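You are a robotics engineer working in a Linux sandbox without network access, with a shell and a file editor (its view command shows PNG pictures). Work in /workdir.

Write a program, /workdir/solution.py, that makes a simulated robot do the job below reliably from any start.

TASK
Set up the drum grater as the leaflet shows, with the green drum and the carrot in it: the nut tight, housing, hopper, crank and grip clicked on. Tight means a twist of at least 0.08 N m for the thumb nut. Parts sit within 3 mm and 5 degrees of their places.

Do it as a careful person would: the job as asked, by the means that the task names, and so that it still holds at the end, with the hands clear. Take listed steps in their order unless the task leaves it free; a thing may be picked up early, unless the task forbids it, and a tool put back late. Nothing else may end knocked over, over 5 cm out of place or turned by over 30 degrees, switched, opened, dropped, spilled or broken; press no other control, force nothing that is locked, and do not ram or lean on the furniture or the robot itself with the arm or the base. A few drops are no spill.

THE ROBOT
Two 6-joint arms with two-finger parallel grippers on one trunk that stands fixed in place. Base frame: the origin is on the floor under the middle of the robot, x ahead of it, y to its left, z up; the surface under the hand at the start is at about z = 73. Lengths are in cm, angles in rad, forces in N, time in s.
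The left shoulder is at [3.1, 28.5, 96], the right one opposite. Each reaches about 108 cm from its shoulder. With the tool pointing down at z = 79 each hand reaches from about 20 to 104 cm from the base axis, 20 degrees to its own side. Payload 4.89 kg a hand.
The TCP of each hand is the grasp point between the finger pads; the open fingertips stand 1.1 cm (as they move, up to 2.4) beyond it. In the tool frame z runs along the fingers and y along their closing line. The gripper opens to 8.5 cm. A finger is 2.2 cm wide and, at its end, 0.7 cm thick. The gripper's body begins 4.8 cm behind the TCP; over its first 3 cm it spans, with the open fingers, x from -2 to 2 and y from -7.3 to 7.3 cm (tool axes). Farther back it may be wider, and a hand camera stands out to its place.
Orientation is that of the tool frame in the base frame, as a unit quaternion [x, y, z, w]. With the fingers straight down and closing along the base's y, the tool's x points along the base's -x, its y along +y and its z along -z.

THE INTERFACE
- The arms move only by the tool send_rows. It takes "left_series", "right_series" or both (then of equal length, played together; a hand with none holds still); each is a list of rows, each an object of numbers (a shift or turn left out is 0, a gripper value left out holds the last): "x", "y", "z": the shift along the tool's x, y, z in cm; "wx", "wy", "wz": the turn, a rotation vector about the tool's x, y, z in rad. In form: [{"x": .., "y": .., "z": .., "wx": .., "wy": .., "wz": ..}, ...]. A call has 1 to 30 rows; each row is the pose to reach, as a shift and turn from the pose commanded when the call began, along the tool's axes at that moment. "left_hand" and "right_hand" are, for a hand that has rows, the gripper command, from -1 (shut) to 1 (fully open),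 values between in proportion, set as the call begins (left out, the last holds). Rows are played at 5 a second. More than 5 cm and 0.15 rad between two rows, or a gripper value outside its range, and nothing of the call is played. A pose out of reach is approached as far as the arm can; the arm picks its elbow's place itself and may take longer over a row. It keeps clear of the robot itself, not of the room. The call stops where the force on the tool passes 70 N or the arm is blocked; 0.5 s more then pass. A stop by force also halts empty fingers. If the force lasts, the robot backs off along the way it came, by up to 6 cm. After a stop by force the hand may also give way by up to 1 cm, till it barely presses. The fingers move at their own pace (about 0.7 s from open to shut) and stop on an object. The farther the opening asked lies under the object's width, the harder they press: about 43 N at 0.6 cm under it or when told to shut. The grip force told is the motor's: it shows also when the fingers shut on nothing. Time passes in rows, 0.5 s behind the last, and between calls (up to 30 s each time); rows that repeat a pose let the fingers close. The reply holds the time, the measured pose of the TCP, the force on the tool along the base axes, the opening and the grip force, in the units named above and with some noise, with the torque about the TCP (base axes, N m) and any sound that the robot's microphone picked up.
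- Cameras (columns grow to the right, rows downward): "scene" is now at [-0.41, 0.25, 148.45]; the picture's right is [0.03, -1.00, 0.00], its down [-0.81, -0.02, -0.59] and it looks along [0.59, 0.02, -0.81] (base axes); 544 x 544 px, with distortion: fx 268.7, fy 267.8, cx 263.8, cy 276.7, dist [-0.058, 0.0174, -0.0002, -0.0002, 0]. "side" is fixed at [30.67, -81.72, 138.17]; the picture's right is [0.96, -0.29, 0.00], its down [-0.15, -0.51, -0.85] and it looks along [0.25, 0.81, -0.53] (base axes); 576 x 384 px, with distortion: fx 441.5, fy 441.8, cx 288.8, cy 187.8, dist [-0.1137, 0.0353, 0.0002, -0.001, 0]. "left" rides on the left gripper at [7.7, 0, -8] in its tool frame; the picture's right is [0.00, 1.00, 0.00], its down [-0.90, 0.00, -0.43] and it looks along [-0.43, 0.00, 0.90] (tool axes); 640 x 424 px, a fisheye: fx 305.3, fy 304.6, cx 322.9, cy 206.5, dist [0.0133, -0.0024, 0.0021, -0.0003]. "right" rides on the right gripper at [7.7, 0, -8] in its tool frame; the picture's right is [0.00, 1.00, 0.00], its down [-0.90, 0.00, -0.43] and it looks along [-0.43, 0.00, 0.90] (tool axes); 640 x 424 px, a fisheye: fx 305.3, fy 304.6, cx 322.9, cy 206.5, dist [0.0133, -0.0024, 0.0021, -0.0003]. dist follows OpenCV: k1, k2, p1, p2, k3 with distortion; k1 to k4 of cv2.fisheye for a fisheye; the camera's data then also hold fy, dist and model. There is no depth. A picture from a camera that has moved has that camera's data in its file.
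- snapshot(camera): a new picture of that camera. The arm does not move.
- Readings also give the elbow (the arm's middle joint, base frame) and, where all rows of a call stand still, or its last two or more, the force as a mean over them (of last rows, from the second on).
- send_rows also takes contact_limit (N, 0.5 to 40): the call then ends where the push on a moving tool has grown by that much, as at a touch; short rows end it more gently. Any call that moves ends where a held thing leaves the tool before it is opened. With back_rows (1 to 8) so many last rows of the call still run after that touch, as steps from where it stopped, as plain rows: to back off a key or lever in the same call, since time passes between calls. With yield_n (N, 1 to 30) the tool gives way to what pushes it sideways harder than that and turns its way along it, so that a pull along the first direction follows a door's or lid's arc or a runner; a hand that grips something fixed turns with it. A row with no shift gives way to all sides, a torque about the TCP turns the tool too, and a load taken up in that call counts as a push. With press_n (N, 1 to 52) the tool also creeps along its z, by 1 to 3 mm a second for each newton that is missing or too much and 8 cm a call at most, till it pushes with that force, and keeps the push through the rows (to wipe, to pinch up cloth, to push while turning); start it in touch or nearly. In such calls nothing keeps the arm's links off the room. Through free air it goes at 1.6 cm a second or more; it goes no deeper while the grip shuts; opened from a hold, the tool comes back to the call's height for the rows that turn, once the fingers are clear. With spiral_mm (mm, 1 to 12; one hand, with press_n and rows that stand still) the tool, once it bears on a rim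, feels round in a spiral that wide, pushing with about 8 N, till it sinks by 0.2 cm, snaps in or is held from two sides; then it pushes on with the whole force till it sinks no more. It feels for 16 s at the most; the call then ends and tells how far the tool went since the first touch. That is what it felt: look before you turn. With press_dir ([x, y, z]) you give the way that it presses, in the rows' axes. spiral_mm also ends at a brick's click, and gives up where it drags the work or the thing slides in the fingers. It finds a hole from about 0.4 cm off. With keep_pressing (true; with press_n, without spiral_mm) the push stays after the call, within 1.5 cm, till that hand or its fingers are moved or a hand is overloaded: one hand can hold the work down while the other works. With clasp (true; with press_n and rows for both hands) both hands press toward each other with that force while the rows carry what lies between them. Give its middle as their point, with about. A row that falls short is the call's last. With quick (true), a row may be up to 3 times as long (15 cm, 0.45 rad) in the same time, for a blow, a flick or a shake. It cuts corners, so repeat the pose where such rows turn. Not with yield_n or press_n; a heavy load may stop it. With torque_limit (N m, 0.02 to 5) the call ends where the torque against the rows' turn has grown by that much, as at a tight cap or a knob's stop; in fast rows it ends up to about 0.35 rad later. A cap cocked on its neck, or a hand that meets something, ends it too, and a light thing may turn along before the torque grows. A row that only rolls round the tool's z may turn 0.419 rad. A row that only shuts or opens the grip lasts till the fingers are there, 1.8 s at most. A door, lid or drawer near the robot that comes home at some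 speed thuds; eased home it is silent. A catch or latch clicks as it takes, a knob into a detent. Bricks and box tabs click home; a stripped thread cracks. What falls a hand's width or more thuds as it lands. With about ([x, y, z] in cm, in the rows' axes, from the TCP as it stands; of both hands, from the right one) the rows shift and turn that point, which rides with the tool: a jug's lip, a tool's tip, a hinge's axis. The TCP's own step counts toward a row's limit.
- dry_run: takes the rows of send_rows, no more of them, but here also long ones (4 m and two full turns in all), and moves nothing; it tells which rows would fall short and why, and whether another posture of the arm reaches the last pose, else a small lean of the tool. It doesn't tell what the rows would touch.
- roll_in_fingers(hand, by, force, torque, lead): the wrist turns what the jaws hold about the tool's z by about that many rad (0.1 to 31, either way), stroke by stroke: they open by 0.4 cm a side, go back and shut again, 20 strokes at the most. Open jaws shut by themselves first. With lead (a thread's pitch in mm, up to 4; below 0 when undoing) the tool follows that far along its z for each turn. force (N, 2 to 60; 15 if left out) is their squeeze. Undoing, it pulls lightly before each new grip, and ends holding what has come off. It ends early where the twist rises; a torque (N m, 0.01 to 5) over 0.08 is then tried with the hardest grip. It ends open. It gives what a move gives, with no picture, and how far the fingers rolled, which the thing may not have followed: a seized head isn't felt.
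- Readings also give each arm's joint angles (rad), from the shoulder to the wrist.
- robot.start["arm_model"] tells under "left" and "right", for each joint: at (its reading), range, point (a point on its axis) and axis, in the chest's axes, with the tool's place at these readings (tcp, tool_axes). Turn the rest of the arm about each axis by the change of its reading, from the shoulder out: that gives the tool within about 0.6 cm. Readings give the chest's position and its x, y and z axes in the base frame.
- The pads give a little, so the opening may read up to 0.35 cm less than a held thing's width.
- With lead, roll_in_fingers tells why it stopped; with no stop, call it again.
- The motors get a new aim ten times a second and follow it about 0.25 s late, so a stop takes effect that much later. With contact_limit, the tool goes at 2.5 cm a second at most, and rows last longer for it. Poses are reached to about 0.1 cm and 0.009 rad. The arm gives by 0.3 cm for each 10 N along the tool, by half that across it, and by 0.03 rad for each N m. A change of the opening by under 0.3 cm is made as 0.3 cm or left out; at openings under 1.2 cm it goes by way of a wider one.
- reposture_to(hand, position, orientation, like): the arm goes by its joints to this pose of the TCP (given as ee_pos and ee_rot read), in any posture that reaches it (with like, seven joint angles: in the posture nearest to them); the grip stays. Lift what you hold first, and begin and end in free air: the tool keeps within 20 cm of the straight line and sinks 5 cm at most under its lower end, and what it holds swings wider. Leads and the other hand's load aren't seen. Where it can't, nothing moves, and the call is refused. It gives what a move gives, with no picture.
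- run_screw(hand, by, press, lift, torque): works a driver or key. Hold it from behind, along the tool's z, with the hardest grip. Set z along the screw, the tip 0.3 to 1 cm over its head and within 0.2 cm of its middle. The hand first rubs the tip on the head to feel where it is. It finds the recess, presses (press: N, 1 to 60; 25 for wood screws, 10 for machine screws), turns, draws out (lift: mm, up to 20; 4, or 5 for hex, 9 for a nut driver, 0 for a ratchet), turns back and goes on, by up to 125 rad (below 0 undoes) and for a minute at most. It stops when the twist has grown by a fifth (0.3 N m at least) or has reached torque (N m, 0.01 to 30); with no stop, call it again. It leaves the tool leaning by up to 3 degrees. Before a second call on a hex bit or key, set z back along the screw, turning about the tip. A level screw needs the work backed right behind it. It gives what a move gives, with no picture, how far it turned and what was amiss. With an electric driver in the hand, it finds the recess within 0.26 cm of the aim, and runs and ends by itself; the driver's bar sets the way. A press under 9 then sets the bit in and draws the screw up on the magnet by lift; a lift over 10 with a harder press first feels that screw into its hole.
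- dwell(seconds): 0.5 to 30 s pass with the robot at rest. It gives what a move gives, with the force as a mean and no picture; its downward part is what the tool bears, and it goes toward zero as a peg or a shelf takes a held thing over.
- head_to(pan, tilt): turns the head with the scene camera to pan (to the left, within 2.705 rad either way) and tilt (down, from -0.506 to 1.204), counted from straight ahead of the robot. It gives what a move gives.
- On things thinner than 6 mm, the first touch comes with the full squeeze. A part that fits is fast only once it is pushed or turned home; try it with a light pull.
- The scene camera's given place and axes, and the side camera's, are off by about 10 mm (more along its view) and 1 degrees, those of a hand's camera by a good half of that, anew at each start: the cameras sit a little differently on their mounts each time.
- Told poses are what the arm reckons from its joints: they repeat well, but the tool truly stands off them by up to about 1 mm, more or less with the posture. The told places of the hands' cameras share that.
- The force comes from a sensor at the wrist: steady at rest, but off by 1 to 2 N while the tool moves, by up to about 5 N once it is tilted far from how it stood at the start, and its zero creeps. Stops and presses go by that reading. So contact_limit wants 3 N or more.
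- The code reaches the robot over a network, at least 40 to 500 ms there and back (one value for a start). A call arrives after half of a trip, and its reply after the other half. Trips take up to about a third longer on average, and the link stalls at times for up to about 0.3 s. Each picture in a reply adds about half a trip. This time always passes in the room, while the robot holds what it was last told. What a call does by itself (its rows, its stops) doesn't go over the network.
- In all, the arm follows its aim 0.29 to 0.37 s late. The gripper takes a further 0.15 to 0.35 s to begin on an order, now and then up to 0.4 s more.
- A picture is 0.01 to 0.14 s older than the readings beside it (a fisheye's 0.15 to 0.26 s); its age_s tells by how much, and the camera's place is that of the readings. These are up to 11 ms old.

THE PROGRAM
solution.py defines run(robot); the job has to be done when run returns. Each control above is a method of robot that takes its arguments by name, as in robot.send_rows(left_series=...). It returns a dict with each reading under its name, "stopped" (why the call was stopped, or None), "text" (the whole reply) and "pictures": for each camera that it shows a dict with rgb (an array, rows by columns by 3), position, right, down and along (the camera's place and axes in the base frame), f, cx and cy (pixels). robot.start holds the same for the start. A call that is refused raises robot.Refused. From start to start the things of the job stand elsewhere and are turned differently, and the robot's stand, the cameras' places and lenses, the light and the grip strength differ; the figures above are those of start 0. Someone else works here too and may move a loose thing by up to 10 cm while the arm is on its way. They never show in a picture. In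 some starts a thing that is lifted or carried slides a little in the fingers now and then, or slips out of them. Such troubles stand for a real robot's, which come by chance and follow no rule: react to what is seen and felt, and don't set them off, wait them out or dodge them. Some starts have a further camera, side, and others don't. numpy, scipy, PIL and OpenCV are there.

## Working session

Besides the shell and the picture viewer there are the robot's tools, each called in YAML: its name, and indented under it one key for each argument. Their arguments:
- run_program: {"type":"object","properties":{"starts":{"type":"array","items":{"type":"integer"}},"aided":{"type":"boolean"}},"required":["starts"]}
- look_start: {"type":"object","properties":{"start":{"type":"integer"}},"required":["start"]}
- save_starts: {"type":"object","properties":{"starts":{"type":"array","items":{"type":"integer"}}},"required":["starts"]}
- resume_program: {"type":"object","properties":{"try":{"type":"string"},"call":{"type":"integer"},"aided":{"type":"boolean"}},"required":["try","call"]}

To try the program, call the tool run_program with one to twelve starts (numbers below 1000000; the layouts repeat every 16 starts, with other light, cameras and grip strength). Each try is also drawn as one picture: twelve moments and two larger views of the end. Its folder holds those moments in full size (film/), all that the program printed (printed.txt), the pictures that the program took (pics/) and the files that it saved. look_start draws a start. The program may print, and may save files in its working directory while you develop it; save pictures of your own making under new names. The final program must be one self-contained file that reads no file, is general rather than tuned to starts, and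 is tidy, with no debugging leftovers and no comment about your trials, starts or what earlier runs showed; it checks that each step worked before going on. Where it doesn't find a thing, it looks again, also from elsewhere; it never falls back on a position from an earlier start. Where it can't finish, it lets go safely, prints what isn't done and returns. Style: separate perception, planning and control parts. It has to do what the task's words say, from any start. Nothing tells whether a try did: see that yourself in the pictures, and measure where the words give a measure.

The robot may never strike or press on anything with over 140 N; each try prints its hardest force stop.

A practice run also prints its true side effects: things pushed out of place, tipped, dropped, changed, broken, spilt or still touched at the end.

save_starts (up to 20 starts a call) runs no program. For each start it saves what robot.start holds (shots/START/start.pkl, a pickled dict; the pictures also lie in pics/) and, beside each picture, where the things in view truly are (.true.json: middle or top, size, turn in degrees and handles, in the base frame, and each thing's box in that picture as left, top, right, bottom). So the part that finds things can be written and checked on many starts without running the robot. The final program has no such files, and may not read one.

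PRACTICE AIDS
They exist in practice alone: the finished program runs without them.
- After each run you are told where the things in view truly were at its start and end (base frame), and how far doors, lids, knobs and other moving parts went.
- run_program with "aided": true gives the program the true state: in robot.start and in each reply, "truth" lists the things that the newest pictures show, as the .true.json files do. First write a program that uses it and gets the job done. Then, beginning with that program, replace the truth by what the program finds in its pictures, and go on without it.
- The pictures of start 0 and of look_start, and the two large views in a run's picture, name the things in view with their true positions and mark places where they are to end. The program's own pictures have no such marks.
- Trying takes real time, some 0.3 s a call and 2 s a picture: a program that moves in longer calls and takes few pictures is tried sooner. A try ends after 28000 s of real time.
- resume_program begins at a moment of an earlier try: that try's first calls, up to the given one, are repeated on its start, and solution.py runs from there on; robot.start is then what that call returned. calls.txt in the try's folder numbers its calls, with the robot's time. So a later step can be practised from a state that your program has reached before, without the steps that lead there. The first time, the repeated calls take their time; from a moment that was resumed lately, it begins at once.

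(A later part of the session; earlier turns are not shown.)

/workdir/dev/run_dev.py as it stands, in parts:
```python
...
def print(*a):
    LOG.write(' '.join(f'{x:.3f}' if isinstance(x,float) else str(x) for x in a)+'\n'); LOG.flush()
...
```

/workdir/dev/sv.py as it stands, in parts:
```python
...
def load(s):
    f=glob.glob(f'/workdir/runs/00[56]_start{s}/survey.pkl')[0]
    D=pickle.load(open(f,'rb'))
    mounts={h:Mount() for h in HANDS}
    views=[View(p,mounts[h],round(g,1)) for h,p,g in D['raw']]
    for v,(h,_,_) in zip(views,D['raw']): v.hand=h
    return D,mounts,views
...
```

```bash
cd /workdir; cat src/70_survey.py src/50_find.py
```

```text
PLAY = {   # how far a fitted part may be off its seat: along its axes, and about them
    'housing': (0.05, 0.004),
    'drum': ((0.06, 0.06, 0.04), (0.01, 0.01, 0.1)),
    'crank': ((0.04, 0.04, 0.08), (0.008, 0.008, 0.2)),
}


class Scout:
    """Moves the cameras and tells the world what they find."""

    def __init__(self, body):
        self.body, self.world = body, body.world
        self.views = []
        self.last_seen = {}   # by name, near which point a part got lost
        self.unconfirmed = {}   # by name, where a search has found a part that has not yet been seen from nearby
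        self.refuted = {name: [] for name in SEATS}
        self.vain_searches = 0
        self.gripped = {}   # by hand, how its part lay in the fingers when they shut or when it last slid

    def look(self, hand, point, distance, heading, slant, without=()):
        """A picture of a point from about this side and this far, or None if the camera cannot get there."""
        world = self.world
        wishes = sorted(itertools.product((0, 12, -12, 25, -25, 45, -45, 70, -70), (0, 8, -8, 16, 26), (0, 3, 7, 12), (0, 40, -40, 90, -90)),
                        key=lambda w: abs(w[0]) / 25 + abs(w[1]) / 10 + w[2] / 4 + abs(w[3]) / 50)
        tools = np.array([camera_at(point, slanted(heading + h * DEG, slant + s * DEG), distance + d, r * DEG) for h, s, d, r in wishes])
        q = world.arms[hand].solve(tools)
        space = Space(world, hand, without)
        usable = [i for i in np.nonzero(strain(q) < 0.9)[0][:250]]
        tries = 0
        for i in usable:
            if tries < 4 and space.clearance(q[i], world.gaps[hand], world.held[hand])[0] > 1.5:
                tries += 1
                try:
                    self.body.travel(hand, tools[i], without=without)
                except Setback as setback:
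                    if str(setback) != 'no free path':
                        raise
                    continue
                return self.body.picture(hand)
        return None

    def heading_from(self, hand, point):
        arm = self.world.arms[hand]
        x, y, _ = point - arm.base * arm.mirror
        return np.arctan2(y, x)

    def find_stand(self):
        """Finds the stand from afar."""
        body, world = self.body, self.world
        for hand in HANDS:
            body.park(hand)
        views = []
        for x, y in ((62, 10), (75, 22), (50, 25), (68, -5)):
            for hand, side in zip(HANDS, (1, -1)):
                point = np.array([x, y * side, world.level])
                views += filter(None, [self.look(hand, point, 40, -0.8 * side, 28 * DEG)])
            fit, T = locate_stand(views, world.level)
            if fit > (0.65 if len(views) <= 2 else SURE):
                break
        else:
            raise Setback('the stand is not to be seen')
        world.board = world.poses['stand'] = T
        for view in views:
            view.balance(board_points(world.board))
        self.views = views

    def survey(self):
        """Pictures of the whole work place, and close ones of the stand, which set the cameras' mounts right."""
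        body, world = self.body, self.world
        world.poses['pot'] = world.stand @ shift(48, 29, -BOARD_THICK)
        world.poses['leaflet'] = world.stand @ shift(-25, 16, -BOARD_THICK)
        ahead = np.arctan2(world.stand[1, 1], world.stand[0, 1])
        close = []
        for hand, side in zip(HANDS, (-1, 1)):
            body.park(other(hand))
            for x, y in ((31, -13), (31, 10), (10, 12), (10, -14)):
                point = carry(world.stand, np.array([x * side - 2.0, y, 0]))
                heading = (ahead + self.heading_from(hand, point)) / 2
                self.views += filter(None, [self.look(hand, point, 27, heading, 20 * DEG)])
            point = carry(world.stand, np.array([-3.0, 0, 3]))
            for around, slant, distance in ((-45, 35, 20), (15, 12, 21), (75, 42, 19)):
                close += filter(None, [self.look(hand, point, distance, ahead + side * around * DEG, slant * DEG)])
        self.views += close
        stand = refine(SHAPES['stand'], world.stand, self.views[:2] + close, ROUGH, UPRIGHT, calibrate=True)
        world.board = world.poses['stand'] = refine(SHAPES['stand'], stand, self.views, FINE, UPRIGHT, calibrate=True)
        world.level = world.board[2, 3]

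    def take_stock(self):
        """Finds the leaflet and all loose parts."""
        world = self.world
        fit, T = locate_leaflet(world, self.views)
        if fit > LIKELY:
            world.poses['leaflet'] = T
        for name in LOOSE_PARTS:
            fit, T = locate(world, name, self.views, work_spots(world))
            if fit > LIKELY:
                world.poses[name] = T
                if name in RESTING_ON:
                    world.poses[name.split()[-1] + ' rack:' + name] = rack_under(world, name)

    def lose(self, name):
        """Notes that a part is not where it was thought to be."""
        T = self.world.poses.pop(name)
        if name in self.unconfirmed:
            self.refuted[name].append(self.unconfirmed.pop(name))
        else:
            self.last_seen[name] = carry(T, SHAPES[name].centre)

    def hunt(self, name):
        """Searches for a part in new pictures: near where it was last, then everywhere."""
        world, seat = self.world, SEATS[name]
        rounds = [[carry(world.board, np.array([x, y, 0.0])) for x in xs for y in ys]
                  for xs, ys in (((-33, -12, 8, 29), (-13, 11)), ((-45, -22, -2, 18, 38), (-20, 16)))]
        if name in self.last_seen:
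            rounds.insert(0, [self.last_seen[name] + np.array([x, y, 0]) for x, y in ((-5, 6), (-5, -6), (6, 0))])
        near_seat = np.linalg.norm(self.last_seen.get(name, np.inf) - seat.home(world)[:3, 3]) < 12
        in_seat = [shift(-seat.way(world) * d) @ seat.home(world) for d in np.linspace(0, seat.lead + seat.drop, 4)]
        if near_seat and self.vain_searches < 2:
            views = self.look_at_seat(name, 20 * DEG)
            self.measure_base(name, views)
            fit, T = settle(name, in_seat, views, world.blockers(name))[0]
            if fit > LIKELY and seat.begun(world, T):
                world.poses[name] = T
                return
        for n, points in enumerate(rounds if self.vain_searches < 2 else []):
            views = []
            for point in points:
                hand = self.free_hand(point)
                point = np.array([*point[:2], world.level])
                views += filter(None, [self.look(hand, point, 27, self.heading_from(hand, point) + 0.5 * (n % 2), 15 * DEG)])
            fit, T = locate(world, name, views, work_spots(world, points, 20), guesses=in_seat, refuted=self.refuted[name])
            if fit > SURE or fit > LIKELY and (n or self.vain_searches):
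                world.poses[name] = T
                if not seat.begun(world, T):
                    self.unconfirmed[name] = T
                return
        self.vain_searches += 1
        raise Setback(f'the {name} is not to be seen')

    def free_hand(self, point):
        """The free hand nearest to a point; the other one makes way."""
        hand = min((h for h in HANDS if not self.world.busy(h)), key=lambda h: point[1] * self.world.arms[h].mirror[1])
        self.body.park(other(hand))
        return hand

    def examine(self, hand, name):
        """Measures a loose part from nearby; gives the pictures."""
        world, shape = self.world, SHAPES[name]
        T = world.poses[name]
        middle = carry(T, shape.centre)
        heading = self.heading_from(hand, middle)
        self.body.park(other(hand))
        views = [self.look(hand, middle, 15 + 0.6 * shape.radius, heading + side * 50 * DEG, 32 * DEG) for side in (-1, 1)]
        views = [view for view in views if view]
        fit, found = locate(world, name, views, [middle[:2]], 3.0, [T, T @ turn(X * np.pi, shape.centre)])
        if fit < LIKELY:
            self.lose(name)
            raise Setback(f'the {name} was moved')
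        self.unconfirmed.pop(name, None)
        found = min(ends_swapped(name, found), key=lambda P: angle_between(P[:3, 2], T[:3, 2]))
        world.poses[name] = measure_lying(world, name, found, views)
        return views

    def review(self, name, views):
        """Looks whether the loose parts round one of them are still in their places; tells whether any was moved."""
        world, moved = self.world, False
        for neighbour in LOOSE_PARTS:
            T = world.poses.get(neighbour)
            if T is None or neighbour == name or neighbour in world.fitted or apart(T, world.poses[name])[0] > 20:
                continue
            if best_views(views, T[:3, 3], 1) and settle(neighbour, [T], views, world.blockers(neighbour))[0][0] < 0.3:
                fit, found = locate(world, neighbour, views, work_spots(world, [T[:3, 3]], 14))
                if fit > SURE:
                    world.poses[neighbour], moved = found, True
        return moved

    def confirm(self, name, views):
        """Checks by the last of some views that a loose part is still in its place, and measures it by all."""
        world, shape = self.world, SHAPES[name]
        T = world.poses[name]
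        blockers = in_the_way(world.blockers(name), views, carry(T, shape.centre), shape.radius)
        seen = refine(shape, T, views[-1:], FINE, stiffness(0.1, 0.02), blockers)
        if quality(shape, seen, views[-1:], blockers) < 0.3 or not alike(name, T, seen, 0.35, 8 * DEG):
            raise Setback(f'the {name} was moved')
        world.poses[name] = measure_lying(world, name, T, views)

    def measure_held(self, hand, views):
        """Measures how the part lies in the fingers, and follows it if it has slid; gives the quality of the fit."""
        world = self.world
        name, tool = world.held[hand][0], self.body.tool(hand)
        shape, expected = SHAPES[name], tool @ self.gripped[hand]
        blockers = in_the_way(world.blockers(name), views, tool[:3, 3], shape.radius)
        pivot = carry(inverse(expected), carry(tool, Z * 1.5))
        sight = axes(carry(tool, Z * 1.5) - views[0].camera[:3, 3], tool[:3, 0])

        def fitted(start, shifts, turns):
            T = refine(shape, start, views, COARSE, stiffness(shifts, turns, sight), blockers, expected, pivot=pivot)
            return quality(shape, T, views, blockers), T

        fit, T = fitted(expected, (0.08, 0.05, 0.025 * len(views)), (0.008, 0.015, 0.012))
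        if fit < 0.55 or not alike(name, expected, T, 0.15, 3 * DEG):
            slides = [shift(x, 0, z) @ turn(Y * a * DEG, Z * 1.5) for x, z, a in (
                (0, 0, 0), (0.6, 0, 0), (-0.6, 0, 0), (0, 0.6, 0), (0, -0.6, 0), (0, 0, 10), (0, 0, -10), (0, 0, 22), (0, 0, -22))]
            best = max((fitted(tool @ slide @ self.gripped[hand], (0.4, 0.05, 0.4), (0.04, 0.3, 0.04)) for slide in slides),
                       key=lambda result: result[0])
            if best[0] > fit + 0.08:
                fit, T = best
                self.gripped[hand] = inverse(tool) @ T
        world.held[hand] = name, inverse(tool) @ T
        return fit

    def measure_stand(self, views):
        """Measures the stand anew, which a push may have shifted; gives the quality of the fit."""
        world = self.world
        shape = SHAPES['stand with housing' if 'housing' in world.fitted else 'stand']
        blockers = in_the_way(world.blockers('stand', 'housing') if 'housing' in world.fitted else world.blockers('stand'),
                              views, carry(world.stand, shape.centre), shape.radius)
        T = refine(shape, world.stand, views, COARSE, stiffness((0.15, 0.15, 0.08), (0.001, 0.001, 0.008)), blockers)
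        fit = quality(shape, T, views, blockers)
        if fit < LIKELY + 0.05 and not any(world.held.values()):
            found = relocate_stand(world, shape, views, [] if len(world.fitted) > 1 else blockers)
            fit, T = found if found[0] > max(LIKELY, fit + 0.1) else (fit, T)
        world.move('stand', T)
        return fit

    def check_stand(self):
        """Looks whether the stand is still in its place."""
        point = carry(self.world.stand, np.array([-3.0, 0, 3]))
        hand = self.free_hand(point)
        views = [self.look(hand, point, 28, self.heading_from(hand, point) + side * 30 * DEG, 35 * DEG) for side in (-1, 1)]
        if any(views):
            self.measure_stand([view for view in views if view])

    def measure_fitted(self, name, views, shifts, turns):
        """Measures a part that lies within some spreads of its seat, however rolled; gives the quality of the fit."""
        world, shape = self.world, SHAPES[name]
        T, expected = world.poses[name], seated_pose(world, name)
        blockers = in_the_way(world.blockers(name), views, carry(T, shape.centre), shape.radius)
        T = refine(shape, T, views, COARSE, stiffness(shifts, turns, T[:3, :3]), blockers, expected,
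                   pivot=shape.centre * Z)
        fit = quality(shape, T, views, blockers)
        if fit > 0.2:
            world.move(name, T)
        return fit

    def measure_base(self, name, views):
        """Measures the parts that lead from the stand to a part's seat."""
        base = SEATS[name].base
        if base == 'stand':
            self.measure_stand(views)
        else:
            self.measure_base(base, views)
            self.measure_fitted(base, views, *PLAY[base])

    def look_at_seat(self, name, aside=0.0):
        """Pictures that show how far a part is in its seat."""
        world = self.world
        home = SEATS[name].home(world)
        middle = carry(home, Z * 6.0 if name == 'drum' else SHAPES[name].centre)
        ahead = np.arctan2(world.stand[1, 1], world.stand[0, 1]) + aside
        hand = 'left' if name == 'bowl' else 'right'
        self.body.park(other(hand))
        sides = ((0, 0), (90, 6)) if name == 'carrot' else ((-10, 45), (-70, 45)) if name == 'bowl' else ((10, 55), (70, 55))
        views = [self.look(hand, middle, 17, ahead + around * DEG, slant * DEG) for around, slant in sides]
        return [view for view in views if view]

    def standing_proud(self, name, views):
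        """Whether the views show a part short of its seat by the way that it goes as it clicks."""
        self.measure_base(name, views)
        fit = self.measure_fitted(name, views, 0.3, (0.05, 0.05, 0.1))
        return fit < 0.3 or SEATS[name].miss(self.world, self.world.poses[name])[0] > 0.12

    def seated(self, name, views):
        """Whether the views show a part in its seat."""
        world = self.world
        self.measure_base(name, views)
        fit = self.measure_fitted(name, views, 0.3, (0.05, 0.05, 0.1))
        short, aside, tilt = SEATS[name].miss(world, world.poses[name])
        if fit < 0.2:
            self.lose(name)
        return fit > 0.3 and np.hypot(short, aside) < SEATS[name].play and tilt < 0.3 * SEATS[name].play


LOOSE_PARTS = ('housing', 'bowl', 'drum', 'spare drum', 'hopper', 'pusher', 'carrot', 'crank', 'nut', 'grip', 'bush')
SURE, LIKELY = 0.55, 0.4   # qualities of a fit
UPRIGHT = stiffness(3.0, (0.002, 0.002, 1.0))


def ends_swapped(name, T):
    """The poses that a part may as well be said to have: either end of the carrot can be its top."""
    if name != 'carrot':
        return [T]
    return [P for P in (T, T @ turn(X * np.pi, SHAPES[name].centre)) if P[2, 2] > -0.5]


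def plausible(world, name, T):
    """Whether a loose part could lie so: in its seat, or on the ground or its rack and not inside another thing."""
    if name in SEATS and SEATS[name].begun(world, T):
        return True
    shape = SHAPES[name]
    points = carry(T, shape.skin)
    heights = points[:, 2] - world.ground(points) - PLATE_TOP * (world.off_plate(points) < -0.3)
    if not -0.5 < np.percentile(heights, 1) < 0.6 + RESTING_ON.get(name, 0):
        return False
    centre = carry(T, shape.centre)
    if 'leaflet' in world.poses:
        x, y, z = carry(inverse(world.poses['leaflet']), centre)
        if abs(x) < 21 and y > 0.58 * z - 1.2:
            return False
    for other_shape, where in world.things([name, 'pot', 'leaflet'] + world.racks()):
        local = carry(inverse(where), np.vstack([centre, (points[::7] + centre) / 2]))
        if np.linalg.norm(local[0] - other_shape.centre) < other_shape.radius + shape.radius:
            if np.mean(cKDTree(other_shape.skin).query(local)[0] < 0.45) > 0.25:
                return False
    return True


def work_spots(world, near=None, reach=0.0):
    """The middles of the tiles that cover the board and the table round it, or of those within reach of some points."""
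    grid = itertools.product(np.arange(-51, 47, 6.0), np.arange(-24, 29, 6.0), (0,))
    spots = carry(world.board, np.array(list(grid), float))[:, :2]
    if near is None:
        return spots
    return spots[np.linalg.norm(spots[:, None] - np.array(near)[:, :2], axis=2).min(axis=1) < reach]


def locate(world, name, views, spots, tile=6.0, guesses=(), refuted=()):
    """The best (quality, pose) of a loose part around some spots, other than at poses that have proved false."""
    shape = SHAPES[name]
    blockers = world.blockers(name)

    def levels(spot):
        return world.levels(spot, tile / 2 + 0.7 * shape.radius)

    def ranked(poses):
        results = [(fit, ends_swapped(name, T)[0]) for fit, T in settle(name, poses, views, blockers)]
        return [(fit, T) for fit, T in results
                if plausible(world, name, T) and not any(alike(name, T, false, 2.0, 4.0) for false in refuted)]

    rough = candidates(name, views, spots, tile, levels, count=10)
    found = ranked([*guesses, *rough])
    if not found or found[0][0] < SURE + 0.07:
        places = [carry(T, shape.centre)[:2] for T in [T for _, T in found[:2]] + rough[:4]]
        places = [p for i, p in enumerate(places) if all(np.linalg.norm(p - q) > 2 for q in places[:i])]
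        found += ranked(candidates(name, views, places, 5.0, levels, anyhow=True, count=10))
    return max(found, key=lambda r: r[0], default=(0.0, None))


def locate_stand(views, level):
    """The best (quality, pose) of the stand, in views from cameras whose mounts are not yet known."""
    shape, results = SHAPES['stand'], []
    spots = list(itertools.product(range(36, 100, 12), range(-48, 49, 12)))
    for T in candidates('stand', views, spots, 12, lambda spot: [level], count=8):
        T = refine(shape, T, views, ROUGH, UPRIGHT, calibrate=True)
        results.append((quality(shape, T, views), T))
        for view in views:
            view.mount.error = np.eye(4)
    return max(results, key=lambda r: r[0], default=(0.0, None))


def relocate_stand(world, shape, views, blockers):
    """The best (quality, pose) of the stand after it has been shifted by up to a hand's width."""
    guesses = candidates('stand', views, work_spots(world, [carry(world.stand, SHAPES['stand'].centre)], 14), 6.0,
                         lambda spot: [world.level])
    guesses += [world.stand @ shift(x, y, 0) for x, y in ((0, 0), (-2, 0), (2, 0), (0, -2), (0, 2))]
    fits = [refine(shape, T, views, ROUGH, stiffness((3, 3, 0.08), (0.002, 0.002, 1.0)), blockers)
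            for T in guesses if apart(T, world.stand)[1] < 45 * DEG]
    return max(((quality(shape, T, views, blockers), T) for T in fits), key=lambda r: r[0])


def locate_leaflet(world, views):
    shape = SHAPES['leaflet']
    guesses = [world.board @ shift(x, y, -BOARD_THICK) @ turn(Z * a * DEG)
               for x in (-29, -24, -19) for y in (17, 20, 23, 26) for a in (-4, 4)]
    views = [v for v in views if v.shows(v.project(guesses[10][:3, 3] + np.outer(np.arange(-20, 21, 5), world.board[:3, 0]))).sum() > 4]
    fits = [refine(shape, T, views[:5], (12, 9, 6, 4, 3, 2, 1.5, 1), stiffness((9, 9, 0.1), (0.005, 0.005, 1))) for T in guesses]
    return max(((quality(shape, T, views), T) for T in fits), key=lambda r: r[0])


def measure_lying(world, name, T, views):
    """The exact pose of a loose part. One that is seen to stand about upright is taken to stand level."""
    shape = SHAPES[name]
    blockers = in_the_way(world.blockers(name), views, carry(T, shape.centre), shape.radius)
    T = refine(shape, T, views, FINE, LOOSE, blockers)
    up = T[:3, 2] * np.sign(T[2, 2])
    if angle_between(up, Z) < 4 * DEG:
        T = refine(shape, turn(swing(up, Z), carry(T, shape.centre)) @ T, views, FINE[2:], UPRIGHT, blockers)
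    return T


def rack_under(world, name):
    """The pose of the rack that a drum or the crank lies on."""
    T = world.poses[name]
    return pose(axes(Z, T[:3, 0] if name == 'crank' else np.cross(T[:3, 2], Z)), [*T[:2, 3], world.level])
```

```bash
cd /workdir; sed -n '/== grip/,$p' runs/017_start53/log.txt | grep -v "fitted housing\|stand stand" | cut -c1-230 | sed -n '1,110p'
```

```text
== grip after call 499 real 1418 cpu 74
  #500 t1013  l18  F [-0.4  0.7  1.3] M [-0.11 -0.04  0.04] gap 2.930 P    
  #501 t1014  l2  F [-0.3  0.3  0.8] M [-0.05 -0.01  0.04] gap 2.930 P    
  #502 t1020  r21  F [ 0.3 -1.6 -0. ] M [0.21 0.   0.03] gap 4.410 P    
  #503 pic right
  #504 t1025  r19  F [ 0.9 -1.1 -0.2] M [ 0.17  0.13 -0.02] gap 4.410 P    
  #505 pic right
 examine grip im90 q 0.83 moved [ 0.01  0.39 -0.12] [  5.    3.5 -15.6] at [13.77  0.52  1.13]
  #506 t1032  r5 right_hand=0.02 F [ 0.6 -1.8 -0.5] M [ 0.27  0.11 -0.08] gap 4.410 P [14.06  0.67  7.96]   
  #507 pic right
 confirm grip im92 q 0.82 moved [ 0.   -0.   -0.02] [0.2 0.1 0.1] at [13.78  0.52  1.11]
  #508 t1034  r2  F [ 0.2 -2.  -0.2] M [ 0.28  0.06 -0.08] gap 4.410 P    
  #509 t1036  r9 contact_limit=8 F [ 0.6 -2.4 -0.3] M [ 0.32  0.09 -0.05] gap 4.410 P [13.14  1.78  3.15]   
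  #510 t1038  r2 right_hand=-1.0 F [ 0.6 -2.2  0.1] M [ 0.3   0.09 -0.05] gap 2.230 P [13.15  1.78  3.17]   
  #511 t1040  r4  F [ 0.4 -2.3 -1. ] M [ 0.35  0.07 -0.1 ] gap 2.230 P    
  #512 pic right
 held grip im93 q 0.75 moved [ 0.02 -0.01 -0.03] [ 0.2  0.1 -0.1] at [13.82  0.52  5.07]
 picked grip right tilt 105 w 2.140 open 4.340
  #513 t1045  r19  F [ 1.1 -1.2 -0.2] M [ 0.18  0.14 -0.06] gap 2.230 P    
  #514 pic right
 held grip im94 q 0.67 moved [ 0.01 -0.04 -0.01] [-0.   0.1 -0.1] at [-18.75  -8.19   4.88]
  #515 t1048  r8 contact_limit=6 F [ 0.8 -1.3 -0.3] M [ 0.22  0.13 -0.08] gap 2.230 P [-20.18  -8.09   3.95]   
  #516 t1051  r16 contact_limit=4 F [ 0.5 -0.9  0.6] M [ 0.14  0.13 -0.05] gap 2.230 P [-20.15  -8.23   3.16]  stopped in row 12 (right hand): TOUCH 
  #517 t1052  r2 right_hand=0.02 F [ 0.4 -0.8 -0.2] M [ 0.12  0.09 -0.04] gap 4.410 P [-20.15  -8.23   3.17]   
  #518 t1054  r5  F [ 0.9 -0.8 -1.1] M [ 0.13  0.19 -0.05] gap 4.410 P    
  #519 t1060  r20  F [ 0.7 -1.3 -1. ] M [0.18 0.05 0.02] gap 4.410 P    
  #520 pic right
  #521 t1064  r14  F [ 0.4 -1.5 -0.6] M [ 0.2   0.07 -0.03] gap 4.410 P    
  #522 pic right
 examine grip im95 q 0.86 moved [ 0.03 -0.2  -0.01] [-0.   3.4 -0.1] at [-18.7   -8.46   0.92]
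  #523 t1067  r8 right_hand=0.02 F [ 0.4 -1.3 -0.2] M [ 0.11 -0.08  0.14] gap 4.410 P [-24.07  -8.22   7.36]   
  #524 pic right
 confirm grip im97 q 0.90 moved [-0.02  0.01 -0.01] [-0.1 -2.1 -0.8] at [-18.72  -8.47   0.98]
  #525 t1069  r2  F [-0.5 -1.3  0.5] M [ 0.11 -0.12  0.13] gap 4.410 P    
  #526 t1072  r9 contact_limit=8 F [-0.1 -1.5  0.2] M [ 0.14 -0.07  0.14] gap 4.410 P [-21.65  -8.39   2.96]   
  #527 t1073  r2 right_hand=-1.0 F [ 0.  -1.7  0.2] M [ 0.16 -0.06  0.15] gap 2.290 P [-21.65  -8.4    2.97]   
  #528 t1075  r4  F [ 0.1 -1.3 -0.4] M [ 0.14 -0.08  0.13] gap 2.290 P    
  #529 pic right
 held grip im98 q 0.84 moved [-0.01 -0.    0.  ] [-0. -0. -0.] at [-18.72  -8.5    5.01]
 picked grip right tilt 60 w 2.140 open 4.340
  #530 t1080  l17 left_hand=0.73 F [-0.9  0.5  0.6] M [-0.09 -0.09  0.01] gap 7.390 P [-5.77  0.02 17.85]   
  #531 t1081  l2  F [-0.7  0.1  1.3] M [-0.03 -0.07  0.02] gap 7.390 P    
  #532 t1084  l10 contact_limit=8 F [-0.5  0.1  1.1] M [-0.04 -0.03  0.07] gap 7.390 P [-5.85  0.01 12.82]   
  #533 t1086  l2 left_hand=-1.0 F [-0.4 -0.1  1. ] M [-0.01 -0.04  0.05] gap 5.630 P [-5.85  0.02 12.84]   
  #534 t1093  r29  F [-0.6 -3.3 -0.9] M [ 0.42 -0.06 -0.11] gap 2.290 P    
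  #535 pic right
  #536 t1096  r8  F [ 0.2 -2.8 -1.3] M [ 0.43  0.14 -0.21] gap 2.290 P    
  #537 pic right
 fitted drum im99 q 0.04 moved [0. 0. 0.] [0. 0. 0.] at [-5.6  -0.01 12.16]
  #538 t1098  l4 press_n=4 press_dir=[-1. -0. -0.] F [-5.9 -1.   2.1] M [-0.02 -0.13 -0.14] gap 5.630 P [-5.83  0.03 12.84] LF [-5.9 -1.   2.1] [-0.02 -0.13 -0.14] LP [-5.83  0.03 12.84]  
  #539 t1103  r23  F [ 0.2 -2.  -1.2] M [ 0.33  0.15 -0.17] gap 2.290 P    
  #540 pic right
 held grip im99 q 0.71 moved [ 0.13 -0.03  0.01] [ 0.  -0.1  0.1] at [12.89 -0.11  5.77]
 fitted drum im100 q 0.00 moved [0. 0. 0.] [0. 0. 0.] at [-5.55 -0.06 12.12]
 fitted crank im100 q 0.41 moved [ 0.01 -0.   -0.  ] [-0.1 -0.   0. ] at [ 5.06 -0.09 12.11]
  #541 t1105  r4  F [ 0.6 -2.3 -1.6] M [ 0.38  0.24 -0.18] gap 2.290 P    
  #542 pic right
 held grip im101 q 0.76 moved [-0.04 -0.02 -0.01] [-0.  0.  0.] at [ 9.9  -0.13  5.72]
 fitted drum im102 q 0.00 moved [0. 0. 0.] [0. 0. 0.] at [-5.56 -0.08 12.09]
 fitted crank im102 q 0.54 moved [ 0.01 -0.09 -0.02] [-1.3  0.   0.1] at [ 5.06 -0.13 12.08]
  #543 t1107  r3  F [ 0.9 -1.9 -0.9] M [ 0.29  0.22 -0.16] gap 2.290 P    
  #544 t1109  r3  F [ 1.  -2.1 -0.9] M [ 0.31  0.23 -0.17] gap 2.290 P    
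  #545 t1110  r2 contact_limit=5 F [ 0.4 -2.4 -1.1] M [ 0.36  0.18 -0.21] gap 2.290 P [10.94 -0.62  7.48] LF [-3.8 -0.4  1.1] [ 0.04 -0.06 -0.08] LP [-5.82  0.03 12.83]  
  #546 t1115  r22 contact_limit=5 F [ 1.6 -2.1 -1.4] M [ 0.34  0.24 -0.17] gap 2.290 P [ 8.76 -0.69  7.43] LF [-2.2 -0.4  1. ] [-0.01 -0.08  0.03] LP [-5.84  0.03 12.87] stopped in row 22 (right hand): TOUCH 
 advanced grip short 0.020
 slid in grip True short 0.020
  #547 t1116  r2 right_hand=-0.12 F [ 0.9 -2.4 -1.1] M [ 0.36  0.23 -0.18] gap 3.800 P [ 8.76 -0.7   7.43] LF [-1.5 -0.1  1.3] [-0.01 -0.16  0.03] LP [-5.82  0.03 12.87]  
  #548 t1118  r5  F [ 0.1 -2.2 -1.4] M [ 0.35  0.17 -0.21] gap 3.800 P    
  #549 t1120  l2 left_hand=0.76 F [-0.9 -0.2  1.1] M [ 0.   -0.1   0.05] gap 7.570 P [-5.82  0.03 12.87]   
  #550 t1122  l5  F [-0.5  0.2  0.4] M [-0.04 -0.04 -0.  ] gap 7.570 P    
  #551 t1126  r19  F [ 0.6 -1.1 -0. ] M [0.16 0.07 0.01] gap 3.800 P    
  #552 t1132  l24 left_hand=0.48 F [-2.6  2.5 -0.9] M [-0.13 -0.18 -0.33] gap 6.350 P [  7.45 -10.07  17.07]   
  #553 t1134  l5  F [-2.   2.5 -0.4] M [-0.2  -0.13 -0.24] gap 6.350 P    
  #554 pic left
 fitted drum im103 q 0.00 moved [0. 0. 0.] [0. 0. 0.] at [-5.64  0.16 12.23]
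 fitted crank im103 q 0.64 moved [ 0.03 -0.03 -0.02] [-0.2 -0.1 -0. ] at [ 4.99  0.08 12.21]
  #555 t1135  l2  F [-2.3  2.3 -0.3] M [-0.19 -0.16 -0.28] gap 6.350 P    
  #556 t1136  l11 contact_limit=8 F [-2.2  2.6 -0.5] M [-0.18 -0.16 -0.27] gap 6.350 P [ 7.23 -5.49  8.64]   
  #557 t1138  l2 left_hand=-1.0 F [-2.3  2.5 -0.2] M [-0.2  -0.18 -0.29] gap 0.000 P [ 7.23 -5.5   8.64]   
  #558 t1141  l2 left_hand=0.48 F [-2.6  2.8 -0.2] M [-0.23 -0.19 -0.32] gap 6.320 P [ 7.23 -5.5   8.64]   
  #559 t1142  l5  F [-2.6  2.5 -0.6] M [-0.18 -0.16 -0.35] gap 6.320 P    
grip: the fingers missed the grip
  #560 t1149  l26 left_hand=0.73 F [-1.3  0.7  0.3] M [-0.15 -0.16 -0.08] gap 7.450 P [-5.9  -2.68 17.07]   
  #561 t1150  l2  F [-1.2  0.5  0.3] M [-0.11 -0.16 -0.06] gap 7.450 P    
  #562 t1153  l10 contact_limit=8 F [-2.1  0.9  0.2] M [-0.15 -0.25 -0.13] gap 7.450 P [-5.81 -0.17 12.72]   
  #563 t1156  l2 left_hand=-1.0 F [-2.1  0.7  0. ] M [-0.12 -0.25 -0.15] gap 5.710 P [-5.82 -0.17 12.72]   
  #564 t1160  r17  F [-0.3 -3.9 -1. ] M [ 0.51  0.04 -0.29] gap 3.800 P    
  #565 pic right
  #566 t1164  r13  F [ 1.  -2.  -1.1] M [ 0.32  0.26 -0.16] gap 3.800 P    
  #567 pic right
 fitted drum im104 q 0.12 moved [0. 0. 0.] [0. 0. 0.] at [-5.53 -0.02 12.18]
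  #568 t1166  l4 press_n=4 press_dir=[-1.  0.  0.] F [-3.4 -0.6 -0. ] M [-0.13 -0.18 -0.11] gap 5.710 P [-5.8  -0.13 12.72] LF [-3.4 -0.6 -0. ] [-0.13 -0.18 -0.11] LP [-5.8  -0.13 12.72]  
  #569 t1172  r24 right_hand=-0.12 F [ 0.8 -3.  -1.3] M [ 0.4   0.28 -0.32] gap 3.800 P [12.59 -2.63  9.76] LF [-4.2 -1.   0.2] [-0.11 -0.18 -0.14] LP [-5.8  -0.12 12.72]  
  #570 t1173  r2  F [ 0.6 -3.5 -1.8] M [ 0.47  0.28 -0.41] gap 3.800 P    
  #571 t1176  r10 contact_limit=8 F [ 0.6 -3.2 -1.6] M [ 0.43  0.28 -0.38] gap 3.800 P [ 9.   -0.82  6.73] LF [-3.9 -0.5 -0.3] [-0.13 -0.23 -0.12] LP [-5.8  -0.1  12.72]  
  #572 t1177  r2 right_hand=-1.0 F [ 0.4 -2.8 -1.2] M [ 0.44  0.28 -0.39] gap 2.230 P [ 9.01 -0.81  6.75] LF [-4.1 -0.   0.3] [-0.18 -0.2  -0.13] LP [-5.8  -0.1  12.73]  
  #573 t1179  r3  F [ 0.6 -3.  -1.3] M [ 0.46  0.31 -0.41] gap 2.230 P    
  #574 t1180  r4 contact_limit=5 F [ 5.  -3.  -1.5] M [ 0.42  0.23 -0.38] gap 2.230 P [ 8.91 -0.84  6.74] LF [-4.9 -0.   1.1] [-0.16 -0.03 -0.22] LP [-5.84 -0.1  12.78]  
 advanced grip short -0.103
 slid in grip True short -0.103
  #575 t1182  r2 right_hand=-0.12 F [ 1.  -3.1 -1.7] M [ 0.44  0.35 -0.34] gap 3.770 P [ 8.69 -0.81  6.75] LF [-4.2  0.3 -0. ] [-0.13 -0.2  -0.13] LP [-5.8  -0.09 12.76]  
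  #576 t1184  r5  F [ 0.3 -2.8 -1.9] M [ 0.4   0.3  -0.34] gap 3.770 P    
  #577 t1186  l2 left_hand=0.76 F [-1.3  1.   0. ] M [-0.15 -0.13 -0.08] gap 7.510 P [-5.69 -0.14 12.74]   
  #578 t1187  l5  F [-1.4  1.4 -0.5] M [-0.16 -0.15 -0.12] gap 7.510 P    
  #579 t1192  r18  F [ 0.3 -1.1 -0.3] M [0.16 0.03 0.01] gap 3.770 P    
  #580 t1198  l30 left_hand=0.48 F [-2.2  2.8 -0.8] M [-0.16 -0.14 -0.3 ] gap 6.320 P [  7.49 -10.22  17.2 ]   
  #581 t1200  l5  F [-2.1  2.1  0. ] M [-0.22 -0.16 -0.29] gap 6.320 P    
grip: the arm fell short
  #582 t1206  l22  F [-0.6  0.2  1.5] M [-0.04 -0.06  0.05] gap 6.320 P    
  #583 pic left
```

```bash
cd /workdir; grep -n "dry_run" -r dev/*.py src/*.py | head; sed -n '550,560p' runs/017_start53/calls.txt; ls runs/017_start53 runs/017_start53/pics | head -40; python3 -c "
import pickle,numpy as np
s=pickle.load(open('shots/0/start.pkl','rb')); print(s.keys()); print(np.array(s['arm_model']['left']['range']))"
```

```text
550 1121.7 s send_rows
551 1126.5 s send_rows
552 1132.2 s send_rows
553 1134.0 s send_rows
554 1134.2 s snapshot
555 1135.4 s send_rows
556 1136.4 s send_rows
557 1138.4 s send_rows
558 1140.6 s send_rows
559 1142.4 s send_rows
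560 1149.1 s send_rows
runs/017_start53:
calls.txt
ck_bowl.pkl
ck_bush.pkl
ck_crank.pkl
ck_drum.pkl
ck_end.pkl
ck_grip.pkl
ck_housing.pkl
ck_nut.pkl
film
film.png
log.txt
ov0.png
ov1.png
ov2.png
pics
printed.txt
raw.pkl
solution.py

runs/017_start53/pics:
000_left.json
000_left.png
000_right.json
000_right.png
000_scene.json
000_scene.png
000_side.json
000_side.png
005_left.json
005_left.png
008_right.json
008_right.png
012_left.json
012_left.png
014_left.json
014_left.png
016_left.json
016_left.png
dict_keys(['stopped', 'text', 't', 'left_ee_pos', 'left_ee_rot', 'left_force', 'left_wrist_torque', 'left_finger_gap', 'left_grasp_force', 'left_joint angles', 'left_elbow', 'right_ee_pos', 'right_ee_rot', 'right_force', 'right_wrist_torque', 'right_finger_gap', 'right_grasp_force', 'right_joint angles', 'right_elbow', 'chest position', 'chest axes', 'head pan, tilt', 'pictures', 'arm_model'])
[[-2.96706  2.96706]
 [-1.65806  1.95477]
 [ 0.       0.     ]
 [ 0.03491  2.86234]
 [-1.15192  4.76475]
 [-2.96706  2.96706]
 [-3.05433  3.05433]]
```

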